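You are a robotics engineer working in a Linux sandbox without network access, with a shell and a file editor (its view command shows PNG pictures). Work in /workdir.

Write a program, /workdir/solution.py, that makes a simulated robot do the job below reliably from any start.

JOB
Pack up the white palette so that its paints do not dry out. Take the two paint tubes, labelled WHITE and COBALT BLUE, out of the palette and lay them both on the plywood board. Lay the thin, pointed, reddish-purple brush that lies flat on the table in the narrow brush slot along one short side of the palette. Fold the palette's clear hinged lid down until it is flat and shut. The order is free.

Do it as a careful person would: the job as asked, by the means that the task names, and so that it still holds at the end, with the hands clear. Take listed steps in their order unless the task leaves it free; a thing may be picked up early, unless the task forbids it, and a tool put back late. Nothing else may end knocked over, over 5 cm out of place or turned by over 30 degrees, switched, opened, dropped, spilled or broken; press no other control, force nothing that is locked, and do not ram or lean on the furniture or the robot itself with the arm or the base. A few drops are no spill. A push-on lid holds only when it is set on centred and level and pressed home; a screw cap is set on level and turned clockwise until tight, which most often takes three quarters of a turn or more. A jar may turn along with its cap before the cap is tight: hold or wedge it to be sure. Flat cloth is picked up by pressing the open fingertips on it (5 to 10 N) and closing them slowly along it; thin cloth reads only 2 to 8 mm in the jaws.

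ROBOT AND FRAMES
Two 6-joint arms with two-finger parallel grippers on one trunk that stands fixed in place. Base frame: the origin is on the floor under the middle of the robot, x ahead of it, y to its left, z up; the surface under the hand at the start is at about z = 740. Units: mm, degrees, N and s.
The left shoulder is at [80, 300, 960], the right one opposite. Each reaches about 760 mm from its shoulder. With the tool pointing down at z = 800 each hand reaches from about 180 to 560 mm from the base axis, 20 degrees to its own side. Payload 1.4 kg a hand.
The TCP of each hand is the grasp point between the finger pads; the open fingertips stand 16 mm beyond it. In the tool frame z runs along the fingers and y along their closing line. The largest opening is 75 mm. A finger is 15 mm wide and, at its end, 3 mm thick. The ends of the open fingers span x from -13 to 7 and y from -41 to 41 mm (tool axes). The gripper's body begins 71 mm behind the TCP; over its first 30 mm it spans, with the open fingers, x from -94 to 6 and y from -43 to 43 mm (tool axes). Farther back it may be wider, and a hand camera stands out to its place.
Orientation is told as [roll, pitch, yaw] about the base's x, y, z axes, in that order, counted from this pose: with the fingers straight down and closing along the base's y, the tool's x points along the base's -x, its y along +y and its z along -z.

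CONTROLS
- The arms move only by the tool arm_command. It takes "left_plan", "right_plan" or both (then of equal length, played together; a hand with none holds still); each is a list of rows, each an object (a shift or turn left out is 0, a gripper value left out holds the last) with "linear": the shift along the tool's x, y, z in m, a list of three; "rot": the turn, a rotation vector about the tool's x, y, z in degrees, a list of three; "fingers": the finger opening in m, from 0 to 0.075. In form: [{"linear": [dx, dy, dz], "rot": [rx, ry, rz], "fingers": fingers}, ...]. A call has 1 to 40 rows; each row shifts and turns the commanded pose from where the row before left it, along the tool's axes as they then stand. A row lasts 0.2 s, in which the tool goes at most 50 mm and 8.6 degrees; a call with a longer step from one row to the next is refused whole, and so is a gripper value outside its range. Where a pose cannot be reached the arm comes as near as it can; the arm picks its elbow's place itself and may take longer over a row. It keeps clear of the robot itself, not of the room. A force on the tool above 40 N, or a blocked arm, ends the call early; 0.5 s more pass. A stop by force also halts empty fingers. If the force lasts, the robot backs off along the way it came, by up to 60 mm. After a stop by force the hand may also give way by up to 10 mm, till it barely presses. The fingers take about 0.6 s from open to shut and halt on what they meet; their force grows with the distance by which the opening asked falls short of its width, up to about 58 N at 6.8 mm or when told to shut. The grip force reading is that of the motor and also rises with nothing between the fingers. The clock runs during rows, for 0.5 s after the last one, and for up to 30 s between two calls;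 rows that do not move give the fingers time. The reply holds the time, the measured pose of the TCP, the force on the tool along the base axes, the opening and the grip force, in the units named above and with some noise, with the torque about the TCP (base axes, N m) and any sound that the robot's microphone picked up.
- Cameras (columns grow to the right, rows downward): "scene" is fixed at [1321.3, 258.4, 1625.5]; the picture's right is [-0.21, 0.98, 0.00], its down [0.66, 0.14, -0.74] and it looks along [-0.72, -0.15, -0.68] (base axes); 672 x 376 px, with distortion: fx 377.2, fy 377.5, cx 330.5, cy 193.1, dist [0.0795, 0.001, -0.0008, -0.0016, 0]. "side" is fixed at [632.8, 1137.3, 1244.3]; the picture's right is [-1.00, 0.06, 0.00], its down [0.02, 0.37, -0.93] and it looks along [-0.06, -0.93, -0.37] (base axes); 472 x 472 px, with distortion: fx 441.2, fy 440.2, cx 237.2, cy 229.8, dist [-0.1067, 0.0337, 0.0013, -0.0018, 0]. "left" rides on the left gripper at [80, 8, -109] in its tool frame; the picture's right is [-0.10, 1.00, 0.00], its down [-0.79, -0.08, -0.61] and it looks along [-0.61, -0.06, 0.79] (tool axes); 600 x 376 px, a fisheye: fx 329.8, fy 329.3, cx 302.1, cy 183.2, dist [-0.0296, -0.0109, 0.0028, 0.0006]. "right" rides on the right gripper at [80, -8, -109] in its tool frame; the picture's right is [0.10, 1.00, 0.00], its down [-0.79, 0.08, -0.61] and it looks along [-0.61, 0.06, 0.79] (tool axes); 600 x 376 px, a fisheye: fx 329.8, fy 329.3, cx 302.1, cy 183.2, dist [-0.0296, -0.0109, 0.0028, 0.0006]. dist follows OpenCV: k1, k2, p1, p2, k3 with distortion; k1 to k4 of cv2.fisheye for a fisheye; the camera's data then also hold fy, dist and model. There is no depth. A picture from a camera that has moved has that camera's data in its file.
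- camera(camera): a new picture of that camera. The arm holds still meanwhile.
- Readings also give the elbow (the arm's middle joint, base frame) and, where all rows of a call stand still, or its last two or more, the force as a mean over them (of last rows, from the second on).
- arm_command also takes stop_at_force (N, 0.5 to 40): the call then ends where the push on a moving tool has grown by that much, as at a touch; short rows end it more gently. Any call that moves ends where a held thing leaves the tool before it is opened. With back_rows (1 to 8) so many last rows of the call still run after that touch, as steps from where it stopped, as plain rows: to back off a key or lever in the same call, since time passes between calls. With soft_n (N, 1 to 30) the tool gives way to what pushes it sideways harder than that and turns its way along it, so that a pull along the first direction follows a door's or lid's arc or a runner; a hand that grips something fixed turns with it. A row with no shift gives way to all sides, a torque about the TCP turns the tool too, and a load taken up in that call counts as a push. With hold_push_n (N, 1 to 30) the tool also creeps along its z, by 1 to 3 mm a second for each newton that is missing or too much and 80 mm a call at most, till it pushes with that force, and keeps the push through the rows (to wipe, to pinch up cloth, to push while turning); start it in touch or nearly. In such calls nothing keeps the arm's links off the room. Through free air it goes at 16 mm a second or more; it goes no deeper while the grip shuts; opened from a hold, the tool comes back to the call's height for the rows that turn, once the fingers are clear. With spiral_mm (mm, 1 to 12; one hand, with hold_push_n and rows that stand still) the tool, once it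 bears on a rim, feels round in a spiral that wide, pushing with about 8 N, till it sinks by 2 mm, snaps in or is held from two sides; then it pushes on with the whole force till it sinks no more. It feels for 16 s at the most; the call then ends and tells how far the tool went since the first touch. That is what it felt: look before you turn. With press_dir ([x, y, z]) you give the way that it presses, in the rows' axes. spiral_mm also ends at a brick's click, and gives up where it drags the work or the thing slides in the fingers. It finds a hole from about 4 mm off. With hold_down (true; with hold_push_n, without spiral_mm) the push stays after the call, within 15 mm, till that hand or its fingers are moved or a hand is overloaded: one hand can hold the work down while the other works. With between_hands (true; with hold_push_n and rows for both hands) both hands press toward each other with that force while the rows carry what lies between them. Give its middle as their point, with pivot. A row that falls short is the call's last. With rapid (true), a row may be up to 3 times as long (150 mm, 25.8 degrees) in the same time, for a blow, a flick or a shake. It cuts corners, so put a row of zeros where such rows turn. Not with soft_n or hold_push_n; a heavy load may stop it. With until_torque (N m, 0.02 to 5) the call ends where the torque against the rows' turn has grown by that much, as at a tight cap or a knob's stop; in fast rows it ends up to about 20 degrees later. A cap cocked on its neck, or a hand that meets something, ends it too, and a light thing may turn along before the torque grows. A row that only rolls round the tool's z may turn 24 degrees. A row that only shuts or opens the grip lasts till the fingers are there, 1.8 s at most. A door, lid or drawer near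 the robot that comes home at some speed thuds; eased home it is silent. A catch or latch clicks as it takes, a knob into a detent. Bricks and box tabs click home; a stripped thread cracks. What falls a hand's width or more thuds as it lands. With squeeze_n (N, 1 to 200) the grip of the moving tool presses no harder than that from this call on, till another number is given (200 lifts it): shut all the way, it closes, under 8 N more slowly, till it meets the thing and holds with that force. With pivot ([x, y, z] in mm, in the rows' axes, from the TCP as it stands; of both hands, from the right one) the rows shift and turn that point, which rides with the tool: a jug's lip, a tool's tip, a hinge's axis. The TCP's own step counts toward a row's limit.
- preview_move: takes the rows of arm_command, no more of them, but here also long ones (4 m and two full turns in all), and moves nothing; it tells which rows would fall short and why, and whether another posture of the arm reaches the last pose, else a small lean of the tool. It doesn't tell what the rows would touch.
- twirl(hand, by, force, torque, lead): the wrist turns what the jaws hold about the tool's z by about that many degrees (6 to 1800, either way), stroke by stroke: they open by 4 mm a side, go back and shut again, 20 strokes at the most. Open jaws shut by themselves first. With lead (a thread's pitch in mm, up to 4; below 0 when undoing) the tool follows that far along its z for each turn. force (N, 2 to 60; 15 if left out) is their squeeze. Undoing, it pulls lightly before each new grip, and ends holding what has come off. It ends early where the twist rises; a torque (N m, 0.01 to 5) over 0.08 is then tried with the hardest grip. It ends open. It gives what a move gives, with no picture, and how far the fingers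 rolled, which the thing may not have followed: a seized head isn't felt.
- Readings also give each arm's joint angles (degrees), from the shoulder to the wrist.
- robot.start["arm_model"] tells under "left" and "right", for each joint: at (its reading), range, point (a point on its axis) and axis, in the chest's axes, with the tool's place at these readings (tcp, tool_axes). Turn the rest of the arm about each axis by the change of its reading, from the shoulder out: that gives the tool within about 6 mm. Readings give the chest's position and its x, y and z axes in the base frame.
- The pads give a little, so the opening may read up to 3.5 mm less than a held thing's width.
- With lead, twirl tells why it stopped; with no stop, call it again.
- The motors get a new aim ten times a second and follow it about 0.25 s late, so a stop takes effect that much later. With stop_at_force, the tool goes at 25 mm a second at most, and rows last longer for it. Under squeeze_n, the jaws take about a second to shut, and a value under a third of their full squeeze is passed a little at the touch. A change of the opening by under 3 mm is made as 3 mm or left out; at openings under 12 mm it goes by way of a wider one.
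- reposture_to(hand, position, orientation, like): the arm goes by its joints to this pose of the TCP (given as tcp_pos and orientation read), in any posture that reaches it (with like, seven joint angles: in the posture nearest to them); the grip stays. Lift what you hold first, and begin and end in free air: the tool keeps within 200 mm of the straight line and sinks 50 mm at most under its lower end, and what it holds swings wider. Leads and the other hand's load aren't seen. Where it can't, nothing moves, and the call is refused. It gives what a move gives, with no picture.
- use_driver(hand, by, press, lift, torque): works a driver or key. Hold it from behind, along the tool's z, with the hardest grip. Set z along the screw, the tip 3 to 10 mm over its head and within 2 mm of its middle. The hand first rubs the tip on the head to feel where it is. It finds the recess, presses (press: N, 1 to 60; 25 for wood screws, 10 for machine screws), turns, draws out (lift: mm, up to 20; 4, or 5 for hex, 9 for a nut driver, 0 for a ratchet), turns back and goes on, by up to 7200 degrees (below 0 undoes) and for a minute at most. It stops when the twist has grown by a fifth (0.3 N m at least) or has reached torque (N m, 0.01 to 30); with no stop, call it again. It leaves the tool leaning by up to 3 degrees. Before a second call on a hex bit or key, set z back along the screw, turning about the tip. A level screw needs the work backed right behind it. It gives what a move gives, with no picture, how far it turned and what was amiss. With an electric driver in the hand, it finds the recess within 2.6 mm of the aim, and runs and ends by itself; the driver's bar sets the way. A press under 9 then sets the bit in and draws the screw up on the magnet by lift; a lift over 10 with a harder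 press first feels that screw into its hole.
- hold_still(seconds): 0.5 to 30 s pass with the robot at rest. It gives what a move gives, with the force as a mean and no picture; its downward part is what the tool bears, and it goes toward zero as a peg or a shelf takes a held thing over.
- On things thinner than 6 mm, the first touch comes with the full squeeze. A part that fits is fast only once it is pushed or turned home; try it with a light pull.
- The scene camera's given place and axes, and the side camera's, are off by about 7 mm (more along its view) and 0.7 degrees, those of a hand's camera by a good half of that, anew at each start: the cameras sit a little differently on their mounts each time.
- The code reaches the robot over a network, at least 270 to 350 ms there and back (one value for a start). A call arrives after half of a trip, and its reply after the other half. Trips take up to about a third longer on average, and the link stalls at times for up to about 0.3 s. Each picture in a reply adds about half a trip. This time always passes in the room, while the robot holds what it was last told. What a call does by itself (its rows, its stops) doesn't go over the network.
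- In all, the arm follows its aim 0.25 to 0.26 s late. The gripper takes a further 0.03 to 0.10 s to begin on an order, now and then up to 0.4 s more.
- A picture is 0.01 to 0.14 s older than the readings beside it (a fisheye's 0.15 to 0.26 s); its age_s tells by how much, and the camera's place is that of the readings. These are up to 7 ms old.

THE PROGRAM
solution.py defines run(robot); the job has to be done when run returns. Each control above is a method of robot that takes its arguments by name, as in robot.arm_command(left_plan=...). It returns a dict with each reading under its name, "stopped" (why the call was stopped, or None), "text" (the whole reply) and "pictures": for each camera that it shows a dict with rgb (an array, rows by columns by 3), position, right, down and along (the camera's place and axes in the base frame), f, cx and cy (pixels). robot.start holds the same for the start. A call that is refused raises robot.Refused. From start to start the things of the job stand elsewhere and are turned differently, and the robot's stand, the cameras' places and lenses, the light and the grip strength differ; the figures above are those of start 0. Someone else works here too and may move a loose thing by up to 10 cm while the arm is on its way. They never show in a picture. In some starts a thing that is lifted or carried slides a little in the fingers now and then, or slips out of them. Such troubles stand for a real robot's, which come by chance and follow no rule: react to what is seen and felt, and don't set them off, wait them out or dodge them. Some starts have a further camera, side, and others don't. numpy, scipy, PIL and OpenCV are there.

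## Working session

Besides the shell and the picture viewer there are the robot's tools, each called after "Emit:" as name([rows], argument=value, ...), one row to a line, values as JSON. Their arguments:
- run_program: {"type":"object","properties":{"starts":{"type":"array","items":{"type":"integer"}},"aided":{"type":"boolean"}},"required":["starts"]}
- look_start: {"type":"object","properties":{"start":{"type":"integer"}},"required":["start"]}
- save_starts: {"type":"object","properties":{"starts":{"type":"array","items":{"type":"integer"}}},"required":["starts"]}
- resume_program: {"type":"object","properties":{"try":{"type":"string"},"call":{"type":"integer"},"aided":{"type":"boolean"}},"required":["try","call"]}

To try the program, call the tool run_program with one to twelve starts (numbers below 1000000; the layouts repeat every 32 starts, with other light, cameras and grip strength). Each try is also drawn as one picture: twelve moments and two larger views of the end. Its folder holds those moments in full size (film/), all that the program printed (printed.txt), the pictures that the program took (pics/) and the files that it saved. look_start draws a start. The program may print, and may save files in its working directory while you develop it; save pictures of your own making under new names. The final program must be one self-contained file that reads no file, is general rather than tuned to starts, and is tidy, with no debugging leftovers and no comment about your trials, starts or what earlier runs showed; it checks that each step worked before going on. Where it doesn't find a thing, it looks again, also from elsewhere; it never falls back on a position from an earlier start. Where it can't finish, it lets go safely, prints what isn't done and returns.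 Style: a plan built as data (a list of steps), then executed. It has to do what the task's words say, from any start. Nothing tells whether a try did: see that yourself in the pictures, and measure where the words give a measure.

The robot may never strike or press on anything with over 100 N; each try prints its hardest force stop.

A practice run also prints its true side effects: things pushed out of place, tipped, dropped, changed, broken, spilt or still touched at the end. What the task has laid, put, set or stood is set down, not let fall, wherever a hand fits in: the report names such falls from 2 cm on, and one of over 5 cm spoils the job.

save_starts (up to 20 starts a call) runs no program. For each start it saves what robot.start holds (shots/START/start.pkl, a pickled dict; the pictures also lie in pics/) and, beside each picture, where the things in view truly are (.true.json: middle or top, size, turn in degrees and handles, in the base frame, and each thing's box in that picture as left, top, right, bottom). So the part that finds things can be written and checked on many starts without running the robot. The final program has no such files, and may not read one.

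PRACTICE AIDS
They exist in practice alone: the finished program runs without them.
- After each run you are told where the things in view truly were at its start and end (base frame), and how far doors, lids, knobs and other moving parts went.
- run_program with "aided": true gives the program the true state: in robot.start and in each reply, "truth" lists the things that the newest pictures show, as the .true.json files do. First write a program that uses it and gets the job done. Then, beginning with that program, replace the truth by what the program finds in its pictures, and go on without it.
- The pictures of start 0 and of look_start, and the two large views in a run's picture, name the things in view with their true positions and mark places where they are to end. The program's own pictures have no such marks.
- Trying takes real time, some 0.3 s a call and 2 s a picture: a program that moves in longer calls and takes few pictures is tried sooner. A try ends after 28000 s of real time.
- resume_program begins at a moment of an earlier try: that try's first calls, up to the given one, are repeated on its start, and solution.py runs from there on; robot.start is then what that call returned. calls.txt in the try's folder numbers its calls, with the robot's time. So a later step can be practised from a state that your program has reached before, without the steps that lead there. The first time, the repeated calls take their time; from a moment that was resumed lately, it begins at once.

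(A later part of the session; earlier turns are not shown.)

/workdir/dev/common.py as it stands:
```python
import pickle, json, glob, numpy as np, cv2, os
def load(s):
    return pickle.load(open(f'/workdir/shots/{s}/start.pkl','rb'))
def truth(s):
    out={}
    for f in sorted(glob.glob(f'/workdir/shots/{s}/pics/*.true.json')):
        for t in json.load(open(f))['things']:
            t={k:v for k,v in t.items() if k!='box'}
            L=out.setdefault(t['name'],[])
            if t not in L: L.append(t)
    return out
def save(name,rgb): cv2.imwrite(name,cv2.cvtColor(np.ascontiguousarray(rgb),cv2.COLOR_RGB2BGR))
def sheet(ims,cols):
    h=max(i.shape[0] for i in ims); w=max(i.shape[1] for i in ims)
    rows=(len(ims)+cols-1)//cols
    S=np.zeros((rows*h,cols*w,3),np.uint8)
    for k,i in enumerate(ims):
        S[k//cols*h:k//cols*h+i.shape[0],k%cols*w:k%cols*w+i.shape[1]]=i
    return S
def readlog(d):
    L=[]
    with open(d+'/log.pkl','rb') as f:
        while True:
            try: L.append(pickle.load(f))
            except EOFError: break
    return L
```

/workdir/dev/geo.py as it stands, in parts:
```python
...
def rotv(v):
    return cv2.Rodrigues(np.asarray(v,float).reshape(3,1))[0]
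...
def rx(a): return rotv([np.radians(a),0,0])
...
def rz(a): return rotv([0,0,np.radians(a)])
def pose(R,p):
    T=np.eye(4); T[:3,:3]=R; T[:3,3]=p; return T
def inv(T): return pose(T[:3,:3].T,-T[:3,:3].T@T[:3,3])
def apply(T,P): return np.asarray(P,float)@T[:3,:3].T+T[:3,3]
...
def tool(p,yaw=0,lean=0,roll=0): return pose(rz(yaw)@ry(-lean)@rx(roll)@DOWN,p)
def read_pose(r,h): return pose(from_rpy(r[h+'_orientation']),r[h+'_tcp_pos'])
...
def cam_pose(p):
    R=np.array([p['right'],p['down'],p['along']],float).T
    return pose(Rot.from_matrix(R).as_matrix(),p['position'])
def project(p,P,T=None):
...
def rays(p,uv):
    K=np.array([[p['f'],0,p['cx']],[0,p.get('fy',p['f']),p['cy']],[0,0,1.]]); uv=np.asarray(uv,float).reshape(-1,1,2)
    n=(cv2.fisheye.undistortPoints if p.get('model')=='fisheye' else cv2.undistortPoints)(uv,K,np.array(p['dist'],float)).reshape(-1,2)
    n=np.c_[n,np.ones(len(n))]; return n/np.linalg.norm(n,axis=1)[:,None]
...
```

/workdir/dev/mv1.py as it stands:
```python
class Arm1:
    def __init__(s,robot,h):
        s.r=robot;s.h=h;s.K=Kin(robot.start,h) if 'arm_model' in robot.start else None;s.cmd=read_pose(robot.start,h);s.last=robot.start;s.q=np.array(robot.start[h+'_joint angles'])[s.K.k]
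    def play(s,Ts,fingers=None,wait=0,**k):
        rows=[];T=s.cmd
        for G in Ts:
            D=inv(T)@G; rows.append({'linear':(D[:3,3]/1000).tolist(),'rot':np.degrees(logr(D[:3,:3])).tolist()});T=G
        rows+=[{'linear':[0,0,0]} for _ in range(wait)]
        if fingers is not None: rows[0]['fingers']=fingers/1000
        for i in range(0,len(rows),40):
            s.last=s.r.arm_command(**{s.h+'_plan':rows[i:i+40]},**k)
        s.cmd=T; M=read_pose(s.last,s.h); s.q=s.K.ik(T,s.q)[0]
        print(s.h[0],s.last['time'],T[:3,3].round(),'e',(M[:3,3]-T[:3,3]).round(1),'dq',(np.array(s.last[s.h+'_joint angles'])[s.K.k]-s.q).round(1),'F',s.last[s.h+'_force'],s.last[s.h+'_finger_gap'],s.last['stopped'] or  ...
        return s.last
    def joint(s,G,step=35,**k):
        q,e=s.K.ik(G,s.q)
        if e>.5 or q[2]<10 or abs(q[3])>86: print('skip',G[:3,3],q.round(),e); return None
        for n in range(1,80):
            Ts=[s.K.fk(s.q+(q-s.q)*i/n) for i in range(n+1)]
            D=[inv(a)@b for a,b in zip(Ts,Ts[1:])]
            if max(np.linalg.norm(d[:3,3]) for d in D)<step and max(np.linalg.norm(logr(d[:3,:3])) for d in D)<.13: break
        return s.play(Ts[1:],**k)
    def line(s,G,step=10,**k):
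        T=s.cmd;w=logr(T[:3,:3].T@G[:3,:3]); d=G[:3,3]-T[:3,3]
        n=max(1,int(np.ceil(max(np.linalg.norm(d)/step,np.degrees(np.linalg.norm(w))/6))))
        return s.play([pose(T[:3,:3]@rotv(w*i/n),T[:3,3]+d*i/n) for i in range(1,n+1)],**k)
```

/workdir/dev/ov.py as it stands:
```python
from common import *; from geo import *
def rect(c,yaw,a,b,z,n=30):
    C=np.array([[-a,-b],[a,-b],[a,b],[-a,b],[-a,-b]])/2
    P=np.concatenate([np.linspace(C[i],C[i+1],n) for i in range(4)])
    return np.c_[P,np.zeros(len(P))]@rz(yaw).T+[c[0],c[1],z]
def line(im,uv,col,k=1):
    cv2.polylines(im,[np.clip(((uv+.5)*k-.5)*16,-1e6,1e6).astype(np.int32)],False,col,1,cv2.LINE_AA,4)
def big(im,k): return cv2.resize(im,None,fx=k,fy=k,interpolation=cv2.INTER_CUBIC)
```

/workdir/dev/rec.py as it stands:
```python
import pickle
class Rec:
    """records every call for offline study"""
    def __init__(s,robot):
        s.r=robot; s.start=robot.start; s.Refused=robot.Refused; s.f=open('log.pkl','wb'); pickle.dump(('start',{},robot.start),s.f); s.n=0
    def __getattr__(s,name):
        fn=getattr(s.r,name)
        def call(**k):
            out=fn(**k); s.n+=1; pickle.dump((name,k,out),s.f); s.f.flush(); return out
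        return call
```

```bash
cd /workdir/dev; cat >> ov.py <<'E'
def shots(d):
    L=readlog(d); out=[]; last=L[0][2]
    for n,k,o in L:
        if n=='camera':
            h=k['camera']; p=dict(o['pictures'][h]); p['cam']=h; p['read']=last; p['truth']=o.get('truth'); out.append(p)
        elif 'time' in o: last=o
    return L[0][2],out
E
python3 -c "
from ov import *
st,P=shots('../runs/004_start1')
ims=[]
for i in (0,2,3,17):
    p=P[i]; im=big((255*(p['rgb']/255.)**.6).astype(np.uint8),1.6); T=read_pose(p['read'],'left'); g=p['read']['left_finger_gap']/2
    for s in (-1,1):
        line(im,project(p,apply(T,np.array([[6,s*g,-71],[6,s*g,0],[-13,s*g,0],[-13,s*g,16],[6,s*g,16],[6,s*g,0]]))),(255,0,0),1.6)
    ims.append(im)
    print((inv(T)@cam_pose(p)).round(3)) if i==0 else 0
save('sc.png',sheet(ims,2))
"
```

```text
[[-9.60000e-02 -7.88000e-01 -6.09000e-01  8.10140e+01]
 [ 9.95000e-01 -7.60000e-02 -5.90000e-02  7.64700e+00]
 [-0.00000e+00 -6.12000e-01  7.91000e-01 -1.08492e+02]
 [ 0.00000e+00  0.00000e+00  0.00000e+00  1.00000e+00]]
```

View /workdir/dev/sc.png

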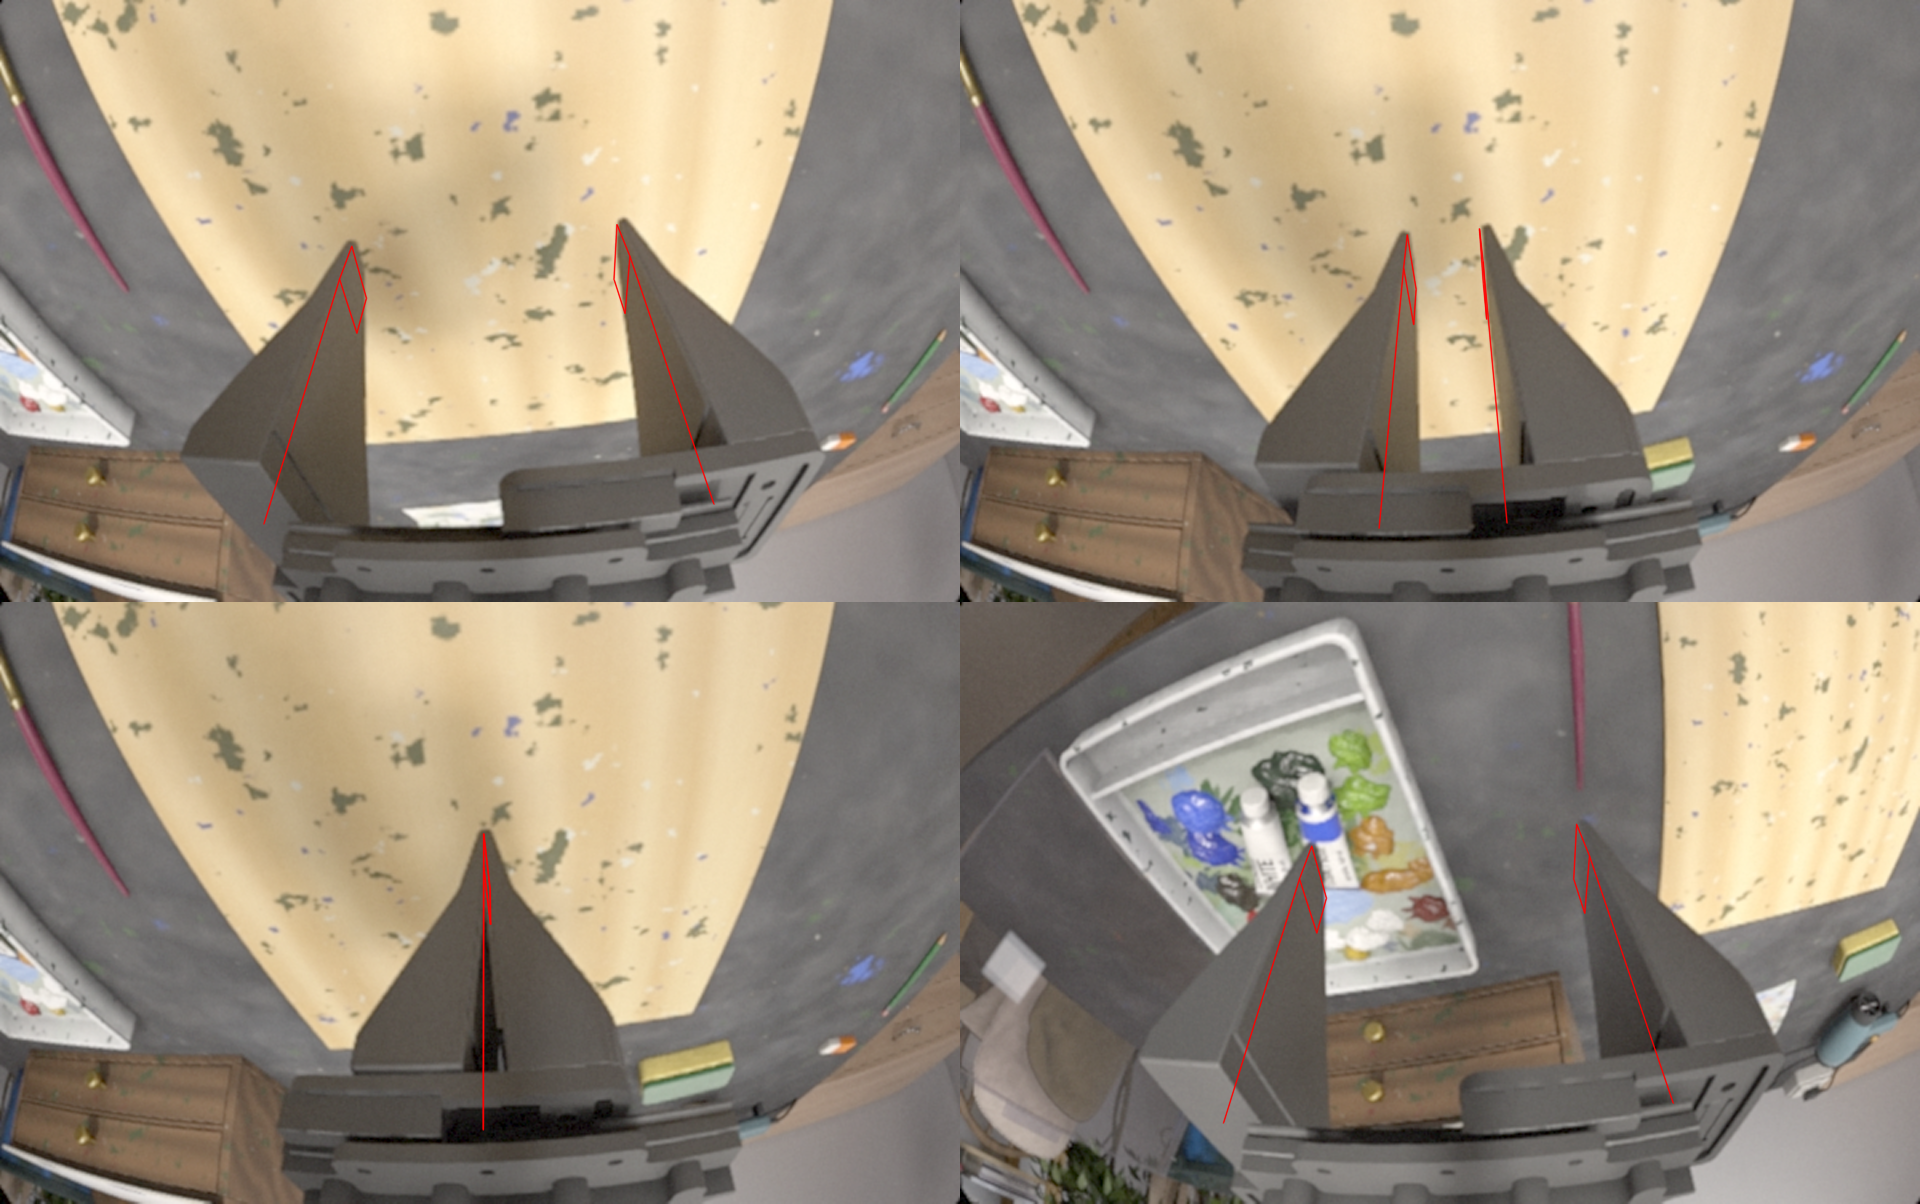

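```bash
cd /workdir/dev; python3 -c "
from ov import *
from scipy.optimize import least_squares
np.set_printoptions(precision=1,suppress=True,linewidth=150)
st,P=shots('../runs/004_start1'); p=P[0]
M=inv(read_pose(st,'left'))@cam_pose(st['pictures']['left']); print(M.round(4).tolist()); print((inv(read_pose(st,'right'))@cam_pose(st['pictures']['right'])).round(4).tolist())
def tri(obs):
    f=lambda v: np.concatenate([project(p,[v[0],s*(g/2+v[1]),v[2]],M)-(np.array(uv)+.5)/1.6+.5 for s,g,uv in obs])
    r=least_squares(f,[0,0,0.]); print(r.x,r.fun)
tri([(-1,75,(351,240)),(1,75,(623,218)),(-1,20,(444,232)),(1,20,(527,225))])
tri([(-1,75,(318,292)),(1,75,(672,274)),(-1,0,(459,288)),(1,0,(516,285))])
tri([(-1,75,(202,420)),(1,75,(788,378)),(-1,0,(358,432)),(1,0,(614,422))])
tri([(-1,75,(183,455)),(1,75,(815,428)),(-1,0,(352,470)),(1,0,(623,458))])
tri([(-1,75,(262,458)),(1,75,(727,440)),(-1,0,(463,470)),(1,0,(507,468))])
for s,uv in ((-1,(365,290)),(-1,(365,400)),(-1,(369,520)),(1,(619,270)),(1,(640,455))):
    d=rays(p,(np.array(uv)+.5)/1.6-.5)[0]@M[:3,:3].T; print(M[:3,3]+d*(s*37.5-M[1,3])/d[1])
for s in (1,2,7,8,18,29):
    st,P=shots(f'../runs/004_start{s}'); out=[]
    for i in (0,3):
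      r=P[i]['rgb'][...,0].astype(float); m=(r<.45*np.percentile(r[100:200,200:420],70)).astype(np.uint8); m[260:]=1; m[:260,:170]=0; m[:260,440:]=0
      n,l=cv2.connectedComponents(m); m=l==l[300,300]
      for a,b in (((200,250),(360,410)) if i==0 else ((280,330),)):
        v,u=np.nonzero(m[:,a:b]); out.append((u[v<=v.min()+1].mean()+a,v.min()))
    print(s,np.array(out).ravel())
"
```

```text
[[-0.098, -0.7869, -0.6093, 80.4551], [0.9952, -0.0779, -0.0594, 7.4615], [-0.0007, -0.6122, 0.7907, -109.0526], [0.0, 0.0, 0.0, 1.0]]
[[0.0976, -0.7863, -0.6101, 79.5035], [0.9952, 0.0764, 0.0607, -8.0188], [-0.0011, -0.6132, 0.79, -109.6464], [0.0, 0.0, 0.0, 1.0]]
[ 3.9  2.2 20.8] [-0.4  0.6 -1.6  0.1 -1.6 -0.1 -0.5 -0.2]
[ 2.8  7.6 -5. ] [-3.3  4.4 -6.3 -1.6 -3.3 -0.2 -0.8 -1.4]
[  3.6  24.2 -48.3] [-1.   3.7  0.2  6.3  0.4 -2.7 -0.2 -6.3]
[  6.1  23.4 -60. ] [-1.7  4.3 -3.  -2.1 -1.9  0.2 -0.9 -1.5]
[  6.9   3.9 -60.2] [-2.4  5.1 -3.8  0.1 -2.5 -1.9 -1.  -2.2]
[-10.7 -37.5  15.5]
[-29.5 -37.5 -12.1]
[-48.7 -37.5 -41.2]
[-7.  37.5 10.4]
[-36.4  37.5 -32.5]
1 [219.  151.  389.1 137.  303.  142. ]
2 [221.3 153.  384.2 139.  301.8 145. ]
7 [207.9 155.  383.8 141.  294.3 146. ]
8 [219.8 147.  386.  133.  301.6 138. ]
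18 [213.7 144.  390.9 129.  301.3 134. ]
29 [213.9 144.  393.1 129.  302.3 136. ]
```

```bash
cd /workdir/dev; python3 -c "
from ov import *
ims=[]
for s,i in ((2,18),(8,18),(8,19),(8,21)):
    st,P=shots(f'../runs/004_start{s}')
    p=P[i]; im=big((255*(np.clip(p['rgb']/170.,0,1))**.8).astype(np.uint8),1.6)
    ims.append(im)
save('sc.png',sheet(ims,2))
"
```

```text
(no output)
```

View /workdir/dev/sc.png

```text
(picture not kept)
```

```bash
cd /workdir/dev; sed -i 's/^        print(s.h\[0\].*$/        if s.verbose: print(s.h[0],T[:3,3].round(),"e",(M[:3,3]-T[:3,3]).round(1),"F",s.last[s.h+"_force"],s.last[s.h+"_finger_gap"],s.last["stopped"] or "",[(a,b) for a,b in s.last.items() if "reach" in a or "sound" in a or "hear" in a] or "")/; s/^class Arm1:/class Arm1:\n    verbose=False/' mv1.py
cat > e3.py <<'E'
def run(robot):
    np.set_printoptions(suppress=True)
    robot=Rec(robot)
    L=Arm1(robot,'left');R=Arm1(robot,'right')
    T={t['name']:t for t in robot.start['truth']}; pv=np.array(T['palette lid']['pivot'])
    def at(a,u,n,x=-100): return pv+rx(a)@[x,u,n]
    def tell():
        T={t['name']:t for t in robot.camera(camera='scene')['truth']}; print('   lid',T['palette lid']['now'],T['palette']['centre'],T['palette']['yaw'])
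    L.joint(tool([330,230,900],-60,25))
    R.joint(tool(at(109,215,80),0,15),fingers=0,wait=2)
    R.verbose=True
    for a in (109,100,90,80,70,60,45):
        R.line(tool(at(a,215,32),0,15),step=8,wait=1); tell(); robot.camera(camera='left');robot.camera(camera='right')
    R.line(tool(at(60,215,42),0,15),step=8,wait=5); tell()
E
cat geo.py rec.py mv1.py e3.py > ../solution.py
```

```text
(no output)
```

Emit:
run_program(starts=[1], aided=true)

```text
start 1: the program ran to its end; ended at 37 s after 32 calls; force stops 0; side effects: none; picture: runs/005_start1/film.png
truly, at the start (base frame, mm): round brush middle [406.0, 188.0, 744.0], turned 176.0 degrees; palette brush slot top [363.0, -31.0, 745.0], turned 90.0 degrees; paint tube middle [488.0, -44.0, 753.0], turned -110.0 degrees; plywood drawing board middle [495.0, 392.0, 743.0], turned 91.0 degrees; paint tube middle [491.0, 1.0, 754.0], turned -107.0 degrees; palette lid middle [499.0, -212.0, 853.0], turned to 109.0 degrees (shut 0.0, open 109.0); tube cap middle [438.0, 17.0, 762.0], turned -107.0 degrees; tube cap middle [436.0, -25.0, 761.0], turned -110.0 degrees; palette middle [499.0, -31.0, 756.0], turned 90.0 degrees
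truly, at the end (base frame, mm): round brush middle [406.0, 188.0, 744.0], turned 176.0 degrees; palette brush slot top [363.0, -31.0, 745.0], turned 90.0 degrees; paint tube middle [488.0, -44.0, 753.0], turned -110.0 degrees; plywood drawing board middle [495.0, 392.0, 743.0], turned 91.0 degrees; paint tube middle [491.0, 1.0, 754.0], turned -107.0 degrees; palette lid middle [499.0, -30.0, 789.0], turned to 2.6 degrees (shut 0.0, open 109.0); tube cap middle [436.0, -25.0, 761.0], turned -110.0 degrees; tube cap middle [438.0, 17.0, 762.0], turned -107.0 degrees; palette middle [499.0, -31.0, 756.0], turned 90.0 degrees
truly, parts that move: palette lid turns from 0 (shut) to 109 (open) degrees: 109 at the start, 2.6 to 109 on the way, 2.6 at the end; upper paint drawer slides from 0 (shut) to 155 (open) mm: 0 at the start, 0 to 0 on the way, 0 at the end
r [ 399. -244.  946.] e [-1.3 -3.1 -0.1] F [-3.7, -1.6, -2.2] 0.0  
   lid 105.7 [499.0, -31.0, 756.0] 90.0
r [ 399. -213.  959.] e [-1.5 -2.7  1.1] F [-3.5, -1.5, -0.2] 0.0  
   lid 97.7 [499.0, -31.0, 756.0] 90.0
r [ 399. -176.  968.] e [-1.4 -1.4  1. ] F [-4.3, -2.8, -0.9] 0.0  
   lid 88.2 [499.0, -31.0, 756.0] 90.0
r [ 399. -138.  970.] e [-1.4 -1.6  0.8] F [-3.2, -2.5, -1.9] 0.0  
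   lid 79.0 [499.0, -31.0, 756.0] 90.0
r [ 399. -101.  966.] e [-1.5 -1.   2. ] F [-4.2, -3.4, -1.9] 0.0  
   lid 68.3 [499.0, -31.0, 756.0] 90.0
r [399. -64. 955.] e [-0.9 -1.3  2.2] F [-2.9, -3.5, -1.6] 0.0  
   lid 2.6 [499.0, -31.0, 756.0] 90.0
r [399. -15. 928.] e [-1.9 -2.5  2.4] F [-3.3, -4.5, -1.3] 0.0  
   lid 2.6 [499.0, -31.0, 756.0] 90.0
r [399. -73. 960.] e [ 2.1  1.7 -3.5] F [3.7, 3.3, 1.2] 0.0  
   lid 2.6 [499.0, -31.0, 756.0] 90.0
```

```bash
cd /workdir/dev; python3 -c "
from ov import *
L=readlog('../runs/005_start1')
print(set(k for n,_,o in L for k in o)-set(L[0][2]))
for n,k,o in L:
    for l in o['text'].split('\n'):
        if not l.startswith(('left','right','chest','time','taken')): print(n,l)
st,P=shots('../runs/005_start1')
print([t for t in P[-1]['truth'] if 'lid' in t['name']])
ims=[big(P[i]['rgb'],1.5) for i in (13,14,16,17)]
save('sc.png',sheet(ims,2))
"
```

```text
{'taken', 'right_mean force', "left joints allow a turn about the tool's z of", "right joints allow a turn about the tool's z of", 'left_mean force'}
[{'name': 'palette lid', 'centre': [499.0, -30.0, 789.0], 'handles': [[499.0, 88.0, 791.0]], 'moves': 'turns', 'axis': [1.0, 0.0, 0.0], 'pivot': [499.0, -144.0, 753.0], 'now': 2.6, 'shut_open': [0.0, 109.0]}]
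```

View /workdir/dev/sc.png

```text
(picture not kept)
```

```bash
cd /workdir/dev; cat > e3.py <<'E'
def run(robot):
    np.set_printoptions(suppress=True)
    robot=Rec(robot)
    L=Arm1(robot,'left');R=Arm1(robot,'right')
    T={t['name']:t for t in robot.start['truth']}; pv=np.array(T['palette lid']['pivot'])
    def at(a,u,n,x=-100): return pv+rx(a)@[x,u,n]
    def tell(A):
        T={t['name']:t for t in robot.camera(camera='scene')['truth']}; print('lid',T['palette lid']['now'],T['palette']['centre'],A.last[A.h+'_tcp_pos'],A.last[A.h+'_force'],A.last['stopped'],[l for l in A.last['text'].split('\n') if not l.startswith(('left_','right_','chest','time','left j','right j'))])
    def rest(a,u=208,n=None):
        if n is None: n=np.interp(a,[0,60],[2,24])
        G=tool([0,0,0],15,0,-62); G[:3,3]=at(a,u,n,-60)-apply(G,[-3,0,16]); return G
    R.joint(tool(at(109,195,80),0,15,25),fingers=0,wait=2)
    L.joint(rest(58),fingers=0)
    for a in (109,100,90,80,70,62):
        R.line(tool(at(a,195,42),0,15,max(0,a-85)),step=8)
    tell(R)
    for a in (50,40,30,20,12,7):
        L.line(rest(a),step=8,wait=1); tell(L)
        if a==50: R.line(tool(at(55,195,42),0,15)); R.line(tool(at(80,215,60),0,15))
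    robot.camera(camera='left');robot.camera(camera='right')
    L.line(rest(6,222),step=4); tell(L)
    L.line(rest(4,245),step=4); tell(L)
    L.line(rest(12,260),step=10)
    L.joint(tool(at(0,212,90,-10),-30,15)); robot.camera(camera='left');robot.camera(camera='right')
    for n in (60,50,40,30,20,0,-20,90):
        L.line(tool(at(0,212,n,-10),-30,15),step=5,wait=2); tell(L)
    robot.camera(camera='left');robot.camera(camera='right')
E
cat geo.py rec.py mv1.py e3.py > ../solution.py
```

```text
(no output)
```

Emit:
run_program(starts=[1], aided=true)

```text
start 1: the program ran to its end; ended at 75 s after 51 calls; force stops 0; side effects: none; picture: runs/006_start1/film.png
truly, at the start (base frame, mm): round brush middle [406.0, 188.0, 744.0], turned 176.0 degrees; palette brush slot top [363.0, -31.0, 745.0], turned 90.0 degrees; paint tube middle [488.0, -44.0, 753.0], turned -110.0 degrees; plywood drawing board middle [495.0, 392.0, 743.0], turned 91.0 degrees; paint tube middle [491.0, 1.0, 754.0], turned -107.0 degrees; palette lid middle [499.0, -212.0, 853.0], turned to 109.0 degrees (shut 0.0, open 109.0); tube cap middle [438.0, 17.0, 762.0], turned -107.0 degrees; tube cap middle [436.0, -25.0, 761.0], turned -110.0 degrees; palette middle [499.0, -31.0, 756.0], turned 90.0 degrees
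truly, at the end (base frame, mm): round brush middle [406.0, 188.0, 744.0], turned 176.0 degrees; palette brush slot top [370.0, -35.0, 745.0], turned 87.0 degrees; paint tube middle [493.0, -54.0, 753.0], turned -113.0 degrees; plywood drawing board middle [495.0, 392.0, 743.0], turned 91.0 degrees; paint tube middle [499.0, -9.0, 754.0], turned -110.0 degrees; palette lid middle [505.0, -39.0, 784.0], turned to -0.0 degrees (shut 0.0, open 109.0); tube cap middle [447.0, 9.0, 762.0], turned -110.0 degrees; tube cap middle [443.0, -33.0, 761.0], turned -113.0 degrees; palette middle [505.0, -42.0, 756.0], turned 87.0 degrees; upper paint drawer middle [835.0, -40.0, 835.0], slid to 0.0 (shut 0.0, open 155.0); lower paint drawer middle [835.0, -40.0, 769.0], slid to 0.0 (shut 0.0, open 155.0); test board middle [855.0, -37.0, 890.0], turned -175.0 degrees; paint chest middle [867.0, -38.0, 814.0], turned -175.0 degrees
truly, parts that move: palette lid turns from 0 (shut) to 109 (open) degrees: 109 at the start, -0 to 109 on the way, -0 at the end; upper paint drawer slides from 0 (shut) to 155 (open) mm: 0 at the start, 0 to 0 on the way, 0 at the end; lower paint drawer slides from 0 (shut) to 155 (open) mm: 0 at the start, 0 to 0 on the way, 0 at the end
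lid 59.8 [499.0, -31.0, 756.0] [397.4, -92.5, 946.3] [-3.6, -3.6, -1.7] None []
lid 50.6 [499.0, -31.0, 756.0] [432.0, -13.1, 931.2] [2.2, -0.7, 0.4] None []
lid 41.6 [499.0, -31.0, 756.0] [432.9, 16.0, 910.7] [0.0, -0.2, 1.1] None []
lid 31.2 [499.0, -31.0, 756.0] [433.4, 41.1, 879.0] [0.5, -0.7, 1.6] None []
lid 21.1 [499.0, -31.0, 756.0] [434.2, 60.6, 843.5] [0.0, -0.1, 1.2] None []
lid 12.6 [499.0, -31.0, 756.0] [433.2, 71.9, 811.8] [0.8, 0.6, 1.9] None []
lid 6.9 [499.0, -32.0, 756.0] [433.1, 76.9, 790.0] [-2.7, 0.7, 1.9] None []
lid 4.9 [499.0, -32.0, 756.0] [433.5, 88.0, 789.2] [-2.1, -0.2, 1.1] None []
lid 2.6 [499.0, -32.0, 756.0] [433.3, 111.1, 783.5] [-2.9, -1.9, 1.9] None []
lid 2.6 [505.0, -42.0, 756.0] [490.6, 66.4, 820.9] [-1.4, 1.1, 1.5] None []
lid 2.4 [505.0, -42.0, 756.0] [490.7, 66.3, 811.5] [0.1, -0.3, 2.4] None []
lid 2.1 [505.0, -42.0, 756.0] [490.8, 66.5, 809.6] [2.5, -1.0, 5.8] None []
lid 1.9 [505.0, -42.0, 756.0] [490.9, 66.7, 808.5] [-0.9, 1.3, 9.7] None []
lid 1.7 [505.0, -42.0, 756.0] [490.5, 67.0, 807.2] [-1.3, 1.6, 11.1] None []
lid -0.0 [505.0, -42.0, 756.0] [490.9, 67.9, 800.4] [-6.4, 3.7, 16.8] None ['heard: click']
lid -0.0 [505.0, -42.0, 756.0] [491.0, 67.7, 799.5] [-10.8, 6.1, 23.8] None []
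lid -0.0 [505.0, -42.0, 756.0] [485.9, 70.0, 832.2] [1.2, -0.1, -2.3] None []
```

```bash
cd /workdir/dev; cat > fit0.py <<'E'
from ov import *
FINGER=np.array([[7,0,17],[7,4,17],[-12,0,17],[-12,4,17],[7,9,-5],[7,26,-48],[8,26,-62],[8,0,-62],[-62,0,-60],[-62,20,-60]],float)
def hand_mask(p,M,gap):
    m=np.zeros(p['rgb'].shape[:2],np.uint8)
    for s in (-1,1):
        uv=project(p,(FINGER+[0,gap/2,0])*[1,s,1],M); cv2.fillConvexPoly(m,cv2.convexHull(uv.astype(np.int32)),1)
    w=max(45,gap/2+26)
    uv=project(p,np.array([[8,y,-60] for y in np.linspace(-w,w,9)]+[[8,w,-110],[8,-w,-110]]),M); cv2.fillPoly(m,[uv.astype(np.int32)],1)
    return cv2.dilate(m,np.ones((21,21),np.uint8))>0
def sample(im,uv): return cv2.remap(im,uv[...,0].astype(np.float32),uv[...,1].astype(np.float32),cv2.INTER_LINEAR,borderMode=cv2.BORDER_CONSTANT,borderValue=0)
def pal_edges(c,div=(-118,20)):
    P=[];D=[];O=[];K=[]
    def add(p,d,o,k): P.append(p);D.append(np.tile(d,(len(p),1)));O.append(np.tile(o,(len(p),1)));K.append(np.full(len(p),k))
    for n,h,l in (([1,0,0],156,107),([-1,0,0],156,107),([0,1,0],107,156),([0,-1,0],107,156)):
        n=np.array(n,float); d=np.cross([0,0,1],n); s=np.arange(-l+16,l-15,6.)[:,None]*d
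        out=c@n>h
        add(s+n*h+[0,0,33],d,n,1 if out else 0)
        add(s+n*(h-5)+[0,0,33],d,-n,2)
        if out: add(s+n*h,d,n,3)
    s=np.arange(-84,85,6.)[:,None]*[0,1,0]
    for e in (-1,1): add(s+[div[0]+1.5*e,0,div[1]],[0,1,0],[e,0,0],4+(e>0))
    return [np.concatenate(a) for a in (P,D,O,K)]
def board_edges(c):
    P=[];D=[];O=[]
    for n,h,l in (([1,0,0],150,210),([-1,0,0],150,210),([0,1,0],210,150),([0,-1,0],210,150)):
        n=np.array(n,float); d=np.cross([0,0,1],n); s=np.arange(-l+10,l-9,10.)[:,None]*d
        P.append(s+n*h+[0,0,6]);D.append(np.tile(d,(len(s),1)));O.append(np.tile(n,(len(s),1)))
    return [np.concatenate(a) for a in (P,D,O)]+[np.full(sum(map(len,P)),6)]
def fit(p,tcp,mask,Tp,Tb,div=(-118,20),sp=.4):
    g=np.log(cv2.GaussianBlur(p['rgb'].astype(np.float32).mean(2),(0,0),.7)+25); ok=(~mask).astype(np.float32)
    T0=cam_pose(p); x=np.zeros(12); sig=np.array([.06]*3+[10]*3+[sp,sp,sp/80]+[.4,.4,.005])
    def st(x):
        R=rotv(x[:3]); return pose(R,tcp-R@tcp+x[3:6])@T0, Tp@pose(rotv([0,0,x[8]]),[x[6],x[7],0]), Tb@pose(rotv([0,0,x[11]]),[x[9],x[10],0])
    for rad in (40,30,20,12,8,5,3,3):
        T,A,B=st(x); E1=pal_edges(apply(inv(A),T[:3,3]),div); E2=board_edges(0); n1=len(E1[0])
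        P,D,O,K=[np.concatenate(a) for a in zip(E1,E2)]
        def uvs(x,P): T,A,B=st(x); return project(p,np.r_[apply(A,P[:n1]),apply(B,P[n1:])],T)
        uv=uvs(x,P); t=uvs(x,P+D)-uv; nrm=np.c_[-t[:,1],t[:,0]]; nrm/=np.linalg.norm(nrm,axis=1)[:,None]; nrm*=np.sign(((uvs(x,P+O)-uv)*nrm).sum(1))[:,None]
        s=np.arange(-rad-1.5,rad+1.6,.5); Q=uv[:,None]+s[None,:,None]*nrm[:,None]
        I=sample(g,Q); V=sample(ok,Q)>.99; G=(I[:,:-4]-I[:,4:])*(V[:,:-4]&V[:,4:]); s=s[2:-2]
        j=np.argmax(G[:,1:-1]*(1-.3*(s[1:-1]/rad)**2),1)+1; r=np.arange(len(j)); a,b,c=G[r,j-1],G[r,j],G[r,j+1]
        off=s[j]+.25*(a-c)/np.minimum(a-2*b+c,-1e-6); sil=np.isin(K,(0,3,6))
        use=(b>np.where(sil,.15,.05))&(b>=a)&(b>=c)&(a>0)&(c>0)&(sil|(rad<=5))&V[:,len(s)//2+2]
        for it in range(6):
            u=uvs(x,P); res=((u-uv)*nrm).sum(1)-off
            J=np.stack([((uvs(x+np.eye(12)[k]*sig*.01,P)-u)*nrm).sum(1)*100 for k in range(12)],1)
            sc=max(.7,rad/4); w=use/(1+(res/sc)**2)/(sc*2)**2; res=np.where(use,res,0)
            H=J.T@(J*w[:,None])+np.eye(12); x-=sig*np.linalg.solve(H,J.T@(w*res)+x/sig)
    return dict(x=x,T=st(x)[0],uv=uvs(x,P),use=use,res=res,K=K,mm=res/np.abs(((uvs(x,P+O)-uvs(x,P))*nrm).sum(1)),C=np.linalg.inv(H)*sig*sig[:,None],vis=V[:,len(s)//2+2])
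def objs(s):
    T=truth(s); a=T['palette'][0]; b=T['plywood drawing board'][0]
    return pose(rz(a['yaw']-90),a['centre'][:2]+[740]),pose(rz(b['yaw']),b['centre'][:2]+[740])
if __name__=='__main__':
    np.set_printoptions(precision=1,suppress=True,linewidth=170)
    ims=[];ALL={}
    for s in (1,2,7,8,29):
        st,P=shots(f'../runs/004_start{s}'); ALL[s]=[]
        for i,p in enumerate(P):
            h=p['cam']; R=read_pose(p['read'],h)
            f=fit(p,R[:3,3],hand_mask(p,inv(R)@cam_pose(p),p['read'][h+'_finger_gap']),*objs(s)); f['q']=p['read'][h+'_joint angles']; ALL[s].append(f)
            if s in (2,) : print(s,i,np.degrees(f['x'][:3]),f['x'][3:6],(f['use']&(abs(f['res'])<1)).sum(),f['vis'].sum())
            if s==2 and i in (5,8,11,19):
                im=big(p['rgb'],1.5)
                for u,k,r in zip(f['uv'],f['use'],f['res']): cv2.circle(im,tuple(((u+.5)*1.5).astype(int).tolist()),1,(0,255,0) if k and abs(r)<1 else (255,0,0),-1)
                ims.append(im)
    for k in range(7): print(k,np.percentile(np.concatenate([-f['mm'][f['use']&(f['K']==k)] for F in ALL.values() for f in F]),[25,50,75]))
    pickle.dump(ALL,open('fits.pkl','wb'))
    save('sc.png',sheet(ims,2))
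E
time python3 fit0.py
```

```text
2 0 [-2.4 -4.5  3.1] [-5.2  2.7 10.5] 88 146
2 1 [-2.4 -4.5  3.1] [-5.2  2.2 10.5] 89 147
2 2 [-2.4 -4.6  3. ] [-5.2  2.5 10.4] 86 154
2 3 [-2.1 -4.7  3.1] [-0.6  0.5 10.4] 101 157
2 4 [-4.   0.1  3.1] [-16.1  -6.1   9.5] 217 439
2 5 [-3.7  1.5  1.7] [-14.   -1.5   4.9] 184 264
2 6 [-3.4  1.6  0.8] [-12.2  -1.7   5.5] 162 218
2 7 [-4.3  1.   0.3] [-11.4   3.5   5.8] 133 202
2 8 [-4.3  1.2  0.3] [-15.2   3.7   6.2] 142 224
2 9 [-4.9  1.2  0.6] [-13.4   5.7   4.4] 141 230
2 10 [-1.7  3.   1.7] [-10.7   4.   15.2] 158 353
2 11 [-1.8  1.6  2.4] [-8.6  0.1  5.1] 129 176
2 12 [0.3 2.1 2.1] [-7.2 -7.7  4.8] 105 131
2 13 [-1.7  1.9  1.4] [-9.4  1.1  7.5] 140 183
2 14 [-4.9 -0.8  2.3] [-14.3  -0.3   8.8] 183 387
2 15 [ 1.6 -0.8  3.3] [ -8.9  -3.4 -13.5] 81 207
2 16 [-4.2 -0.5  3.1] [-10.5  -4.   10.9] 150 314
2 17 [-3.9  0.1  3.2] [-16.   -5.7   9.5] 212 438
2 18 [-0.3  0.3  3.6] [ -1.  -12.4  19. ] 187 410
2 19 [-0.6 -0.2  3.1] [-3.6  2.4  1.2] 155 365
2 20 [-0.1 -1.   3.6] [-6.9  0.9 -0.6] 159 250
2 21 [ 0.2 -0.3  3.6] [0.3 0.1 0.3] 93 183
2 22 [-2.7  0.1  3.2] [ 0.4  5.8 -0.5] 63 104
2 23 [-0.7 -0.1  2.8] [-0.   1.4  0.4] 174 358
2 24 [-0.6 -0.3  3.1] [-3.2  1.9  0.2] 155 373
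0 [0.1 0.4 0.9]
1 [0.3 0.9 2.5]
2 [0.  0.4 1.6]
3 [-0.8 -0.2 -0. ]
4 [-0.4 -0.   0.1]
5 [-0.   0.5  2. ]
6 [-0.1  0.1  0.5]
real	0m11.044s
user	0m10.979s
sys	0m0.166s
```

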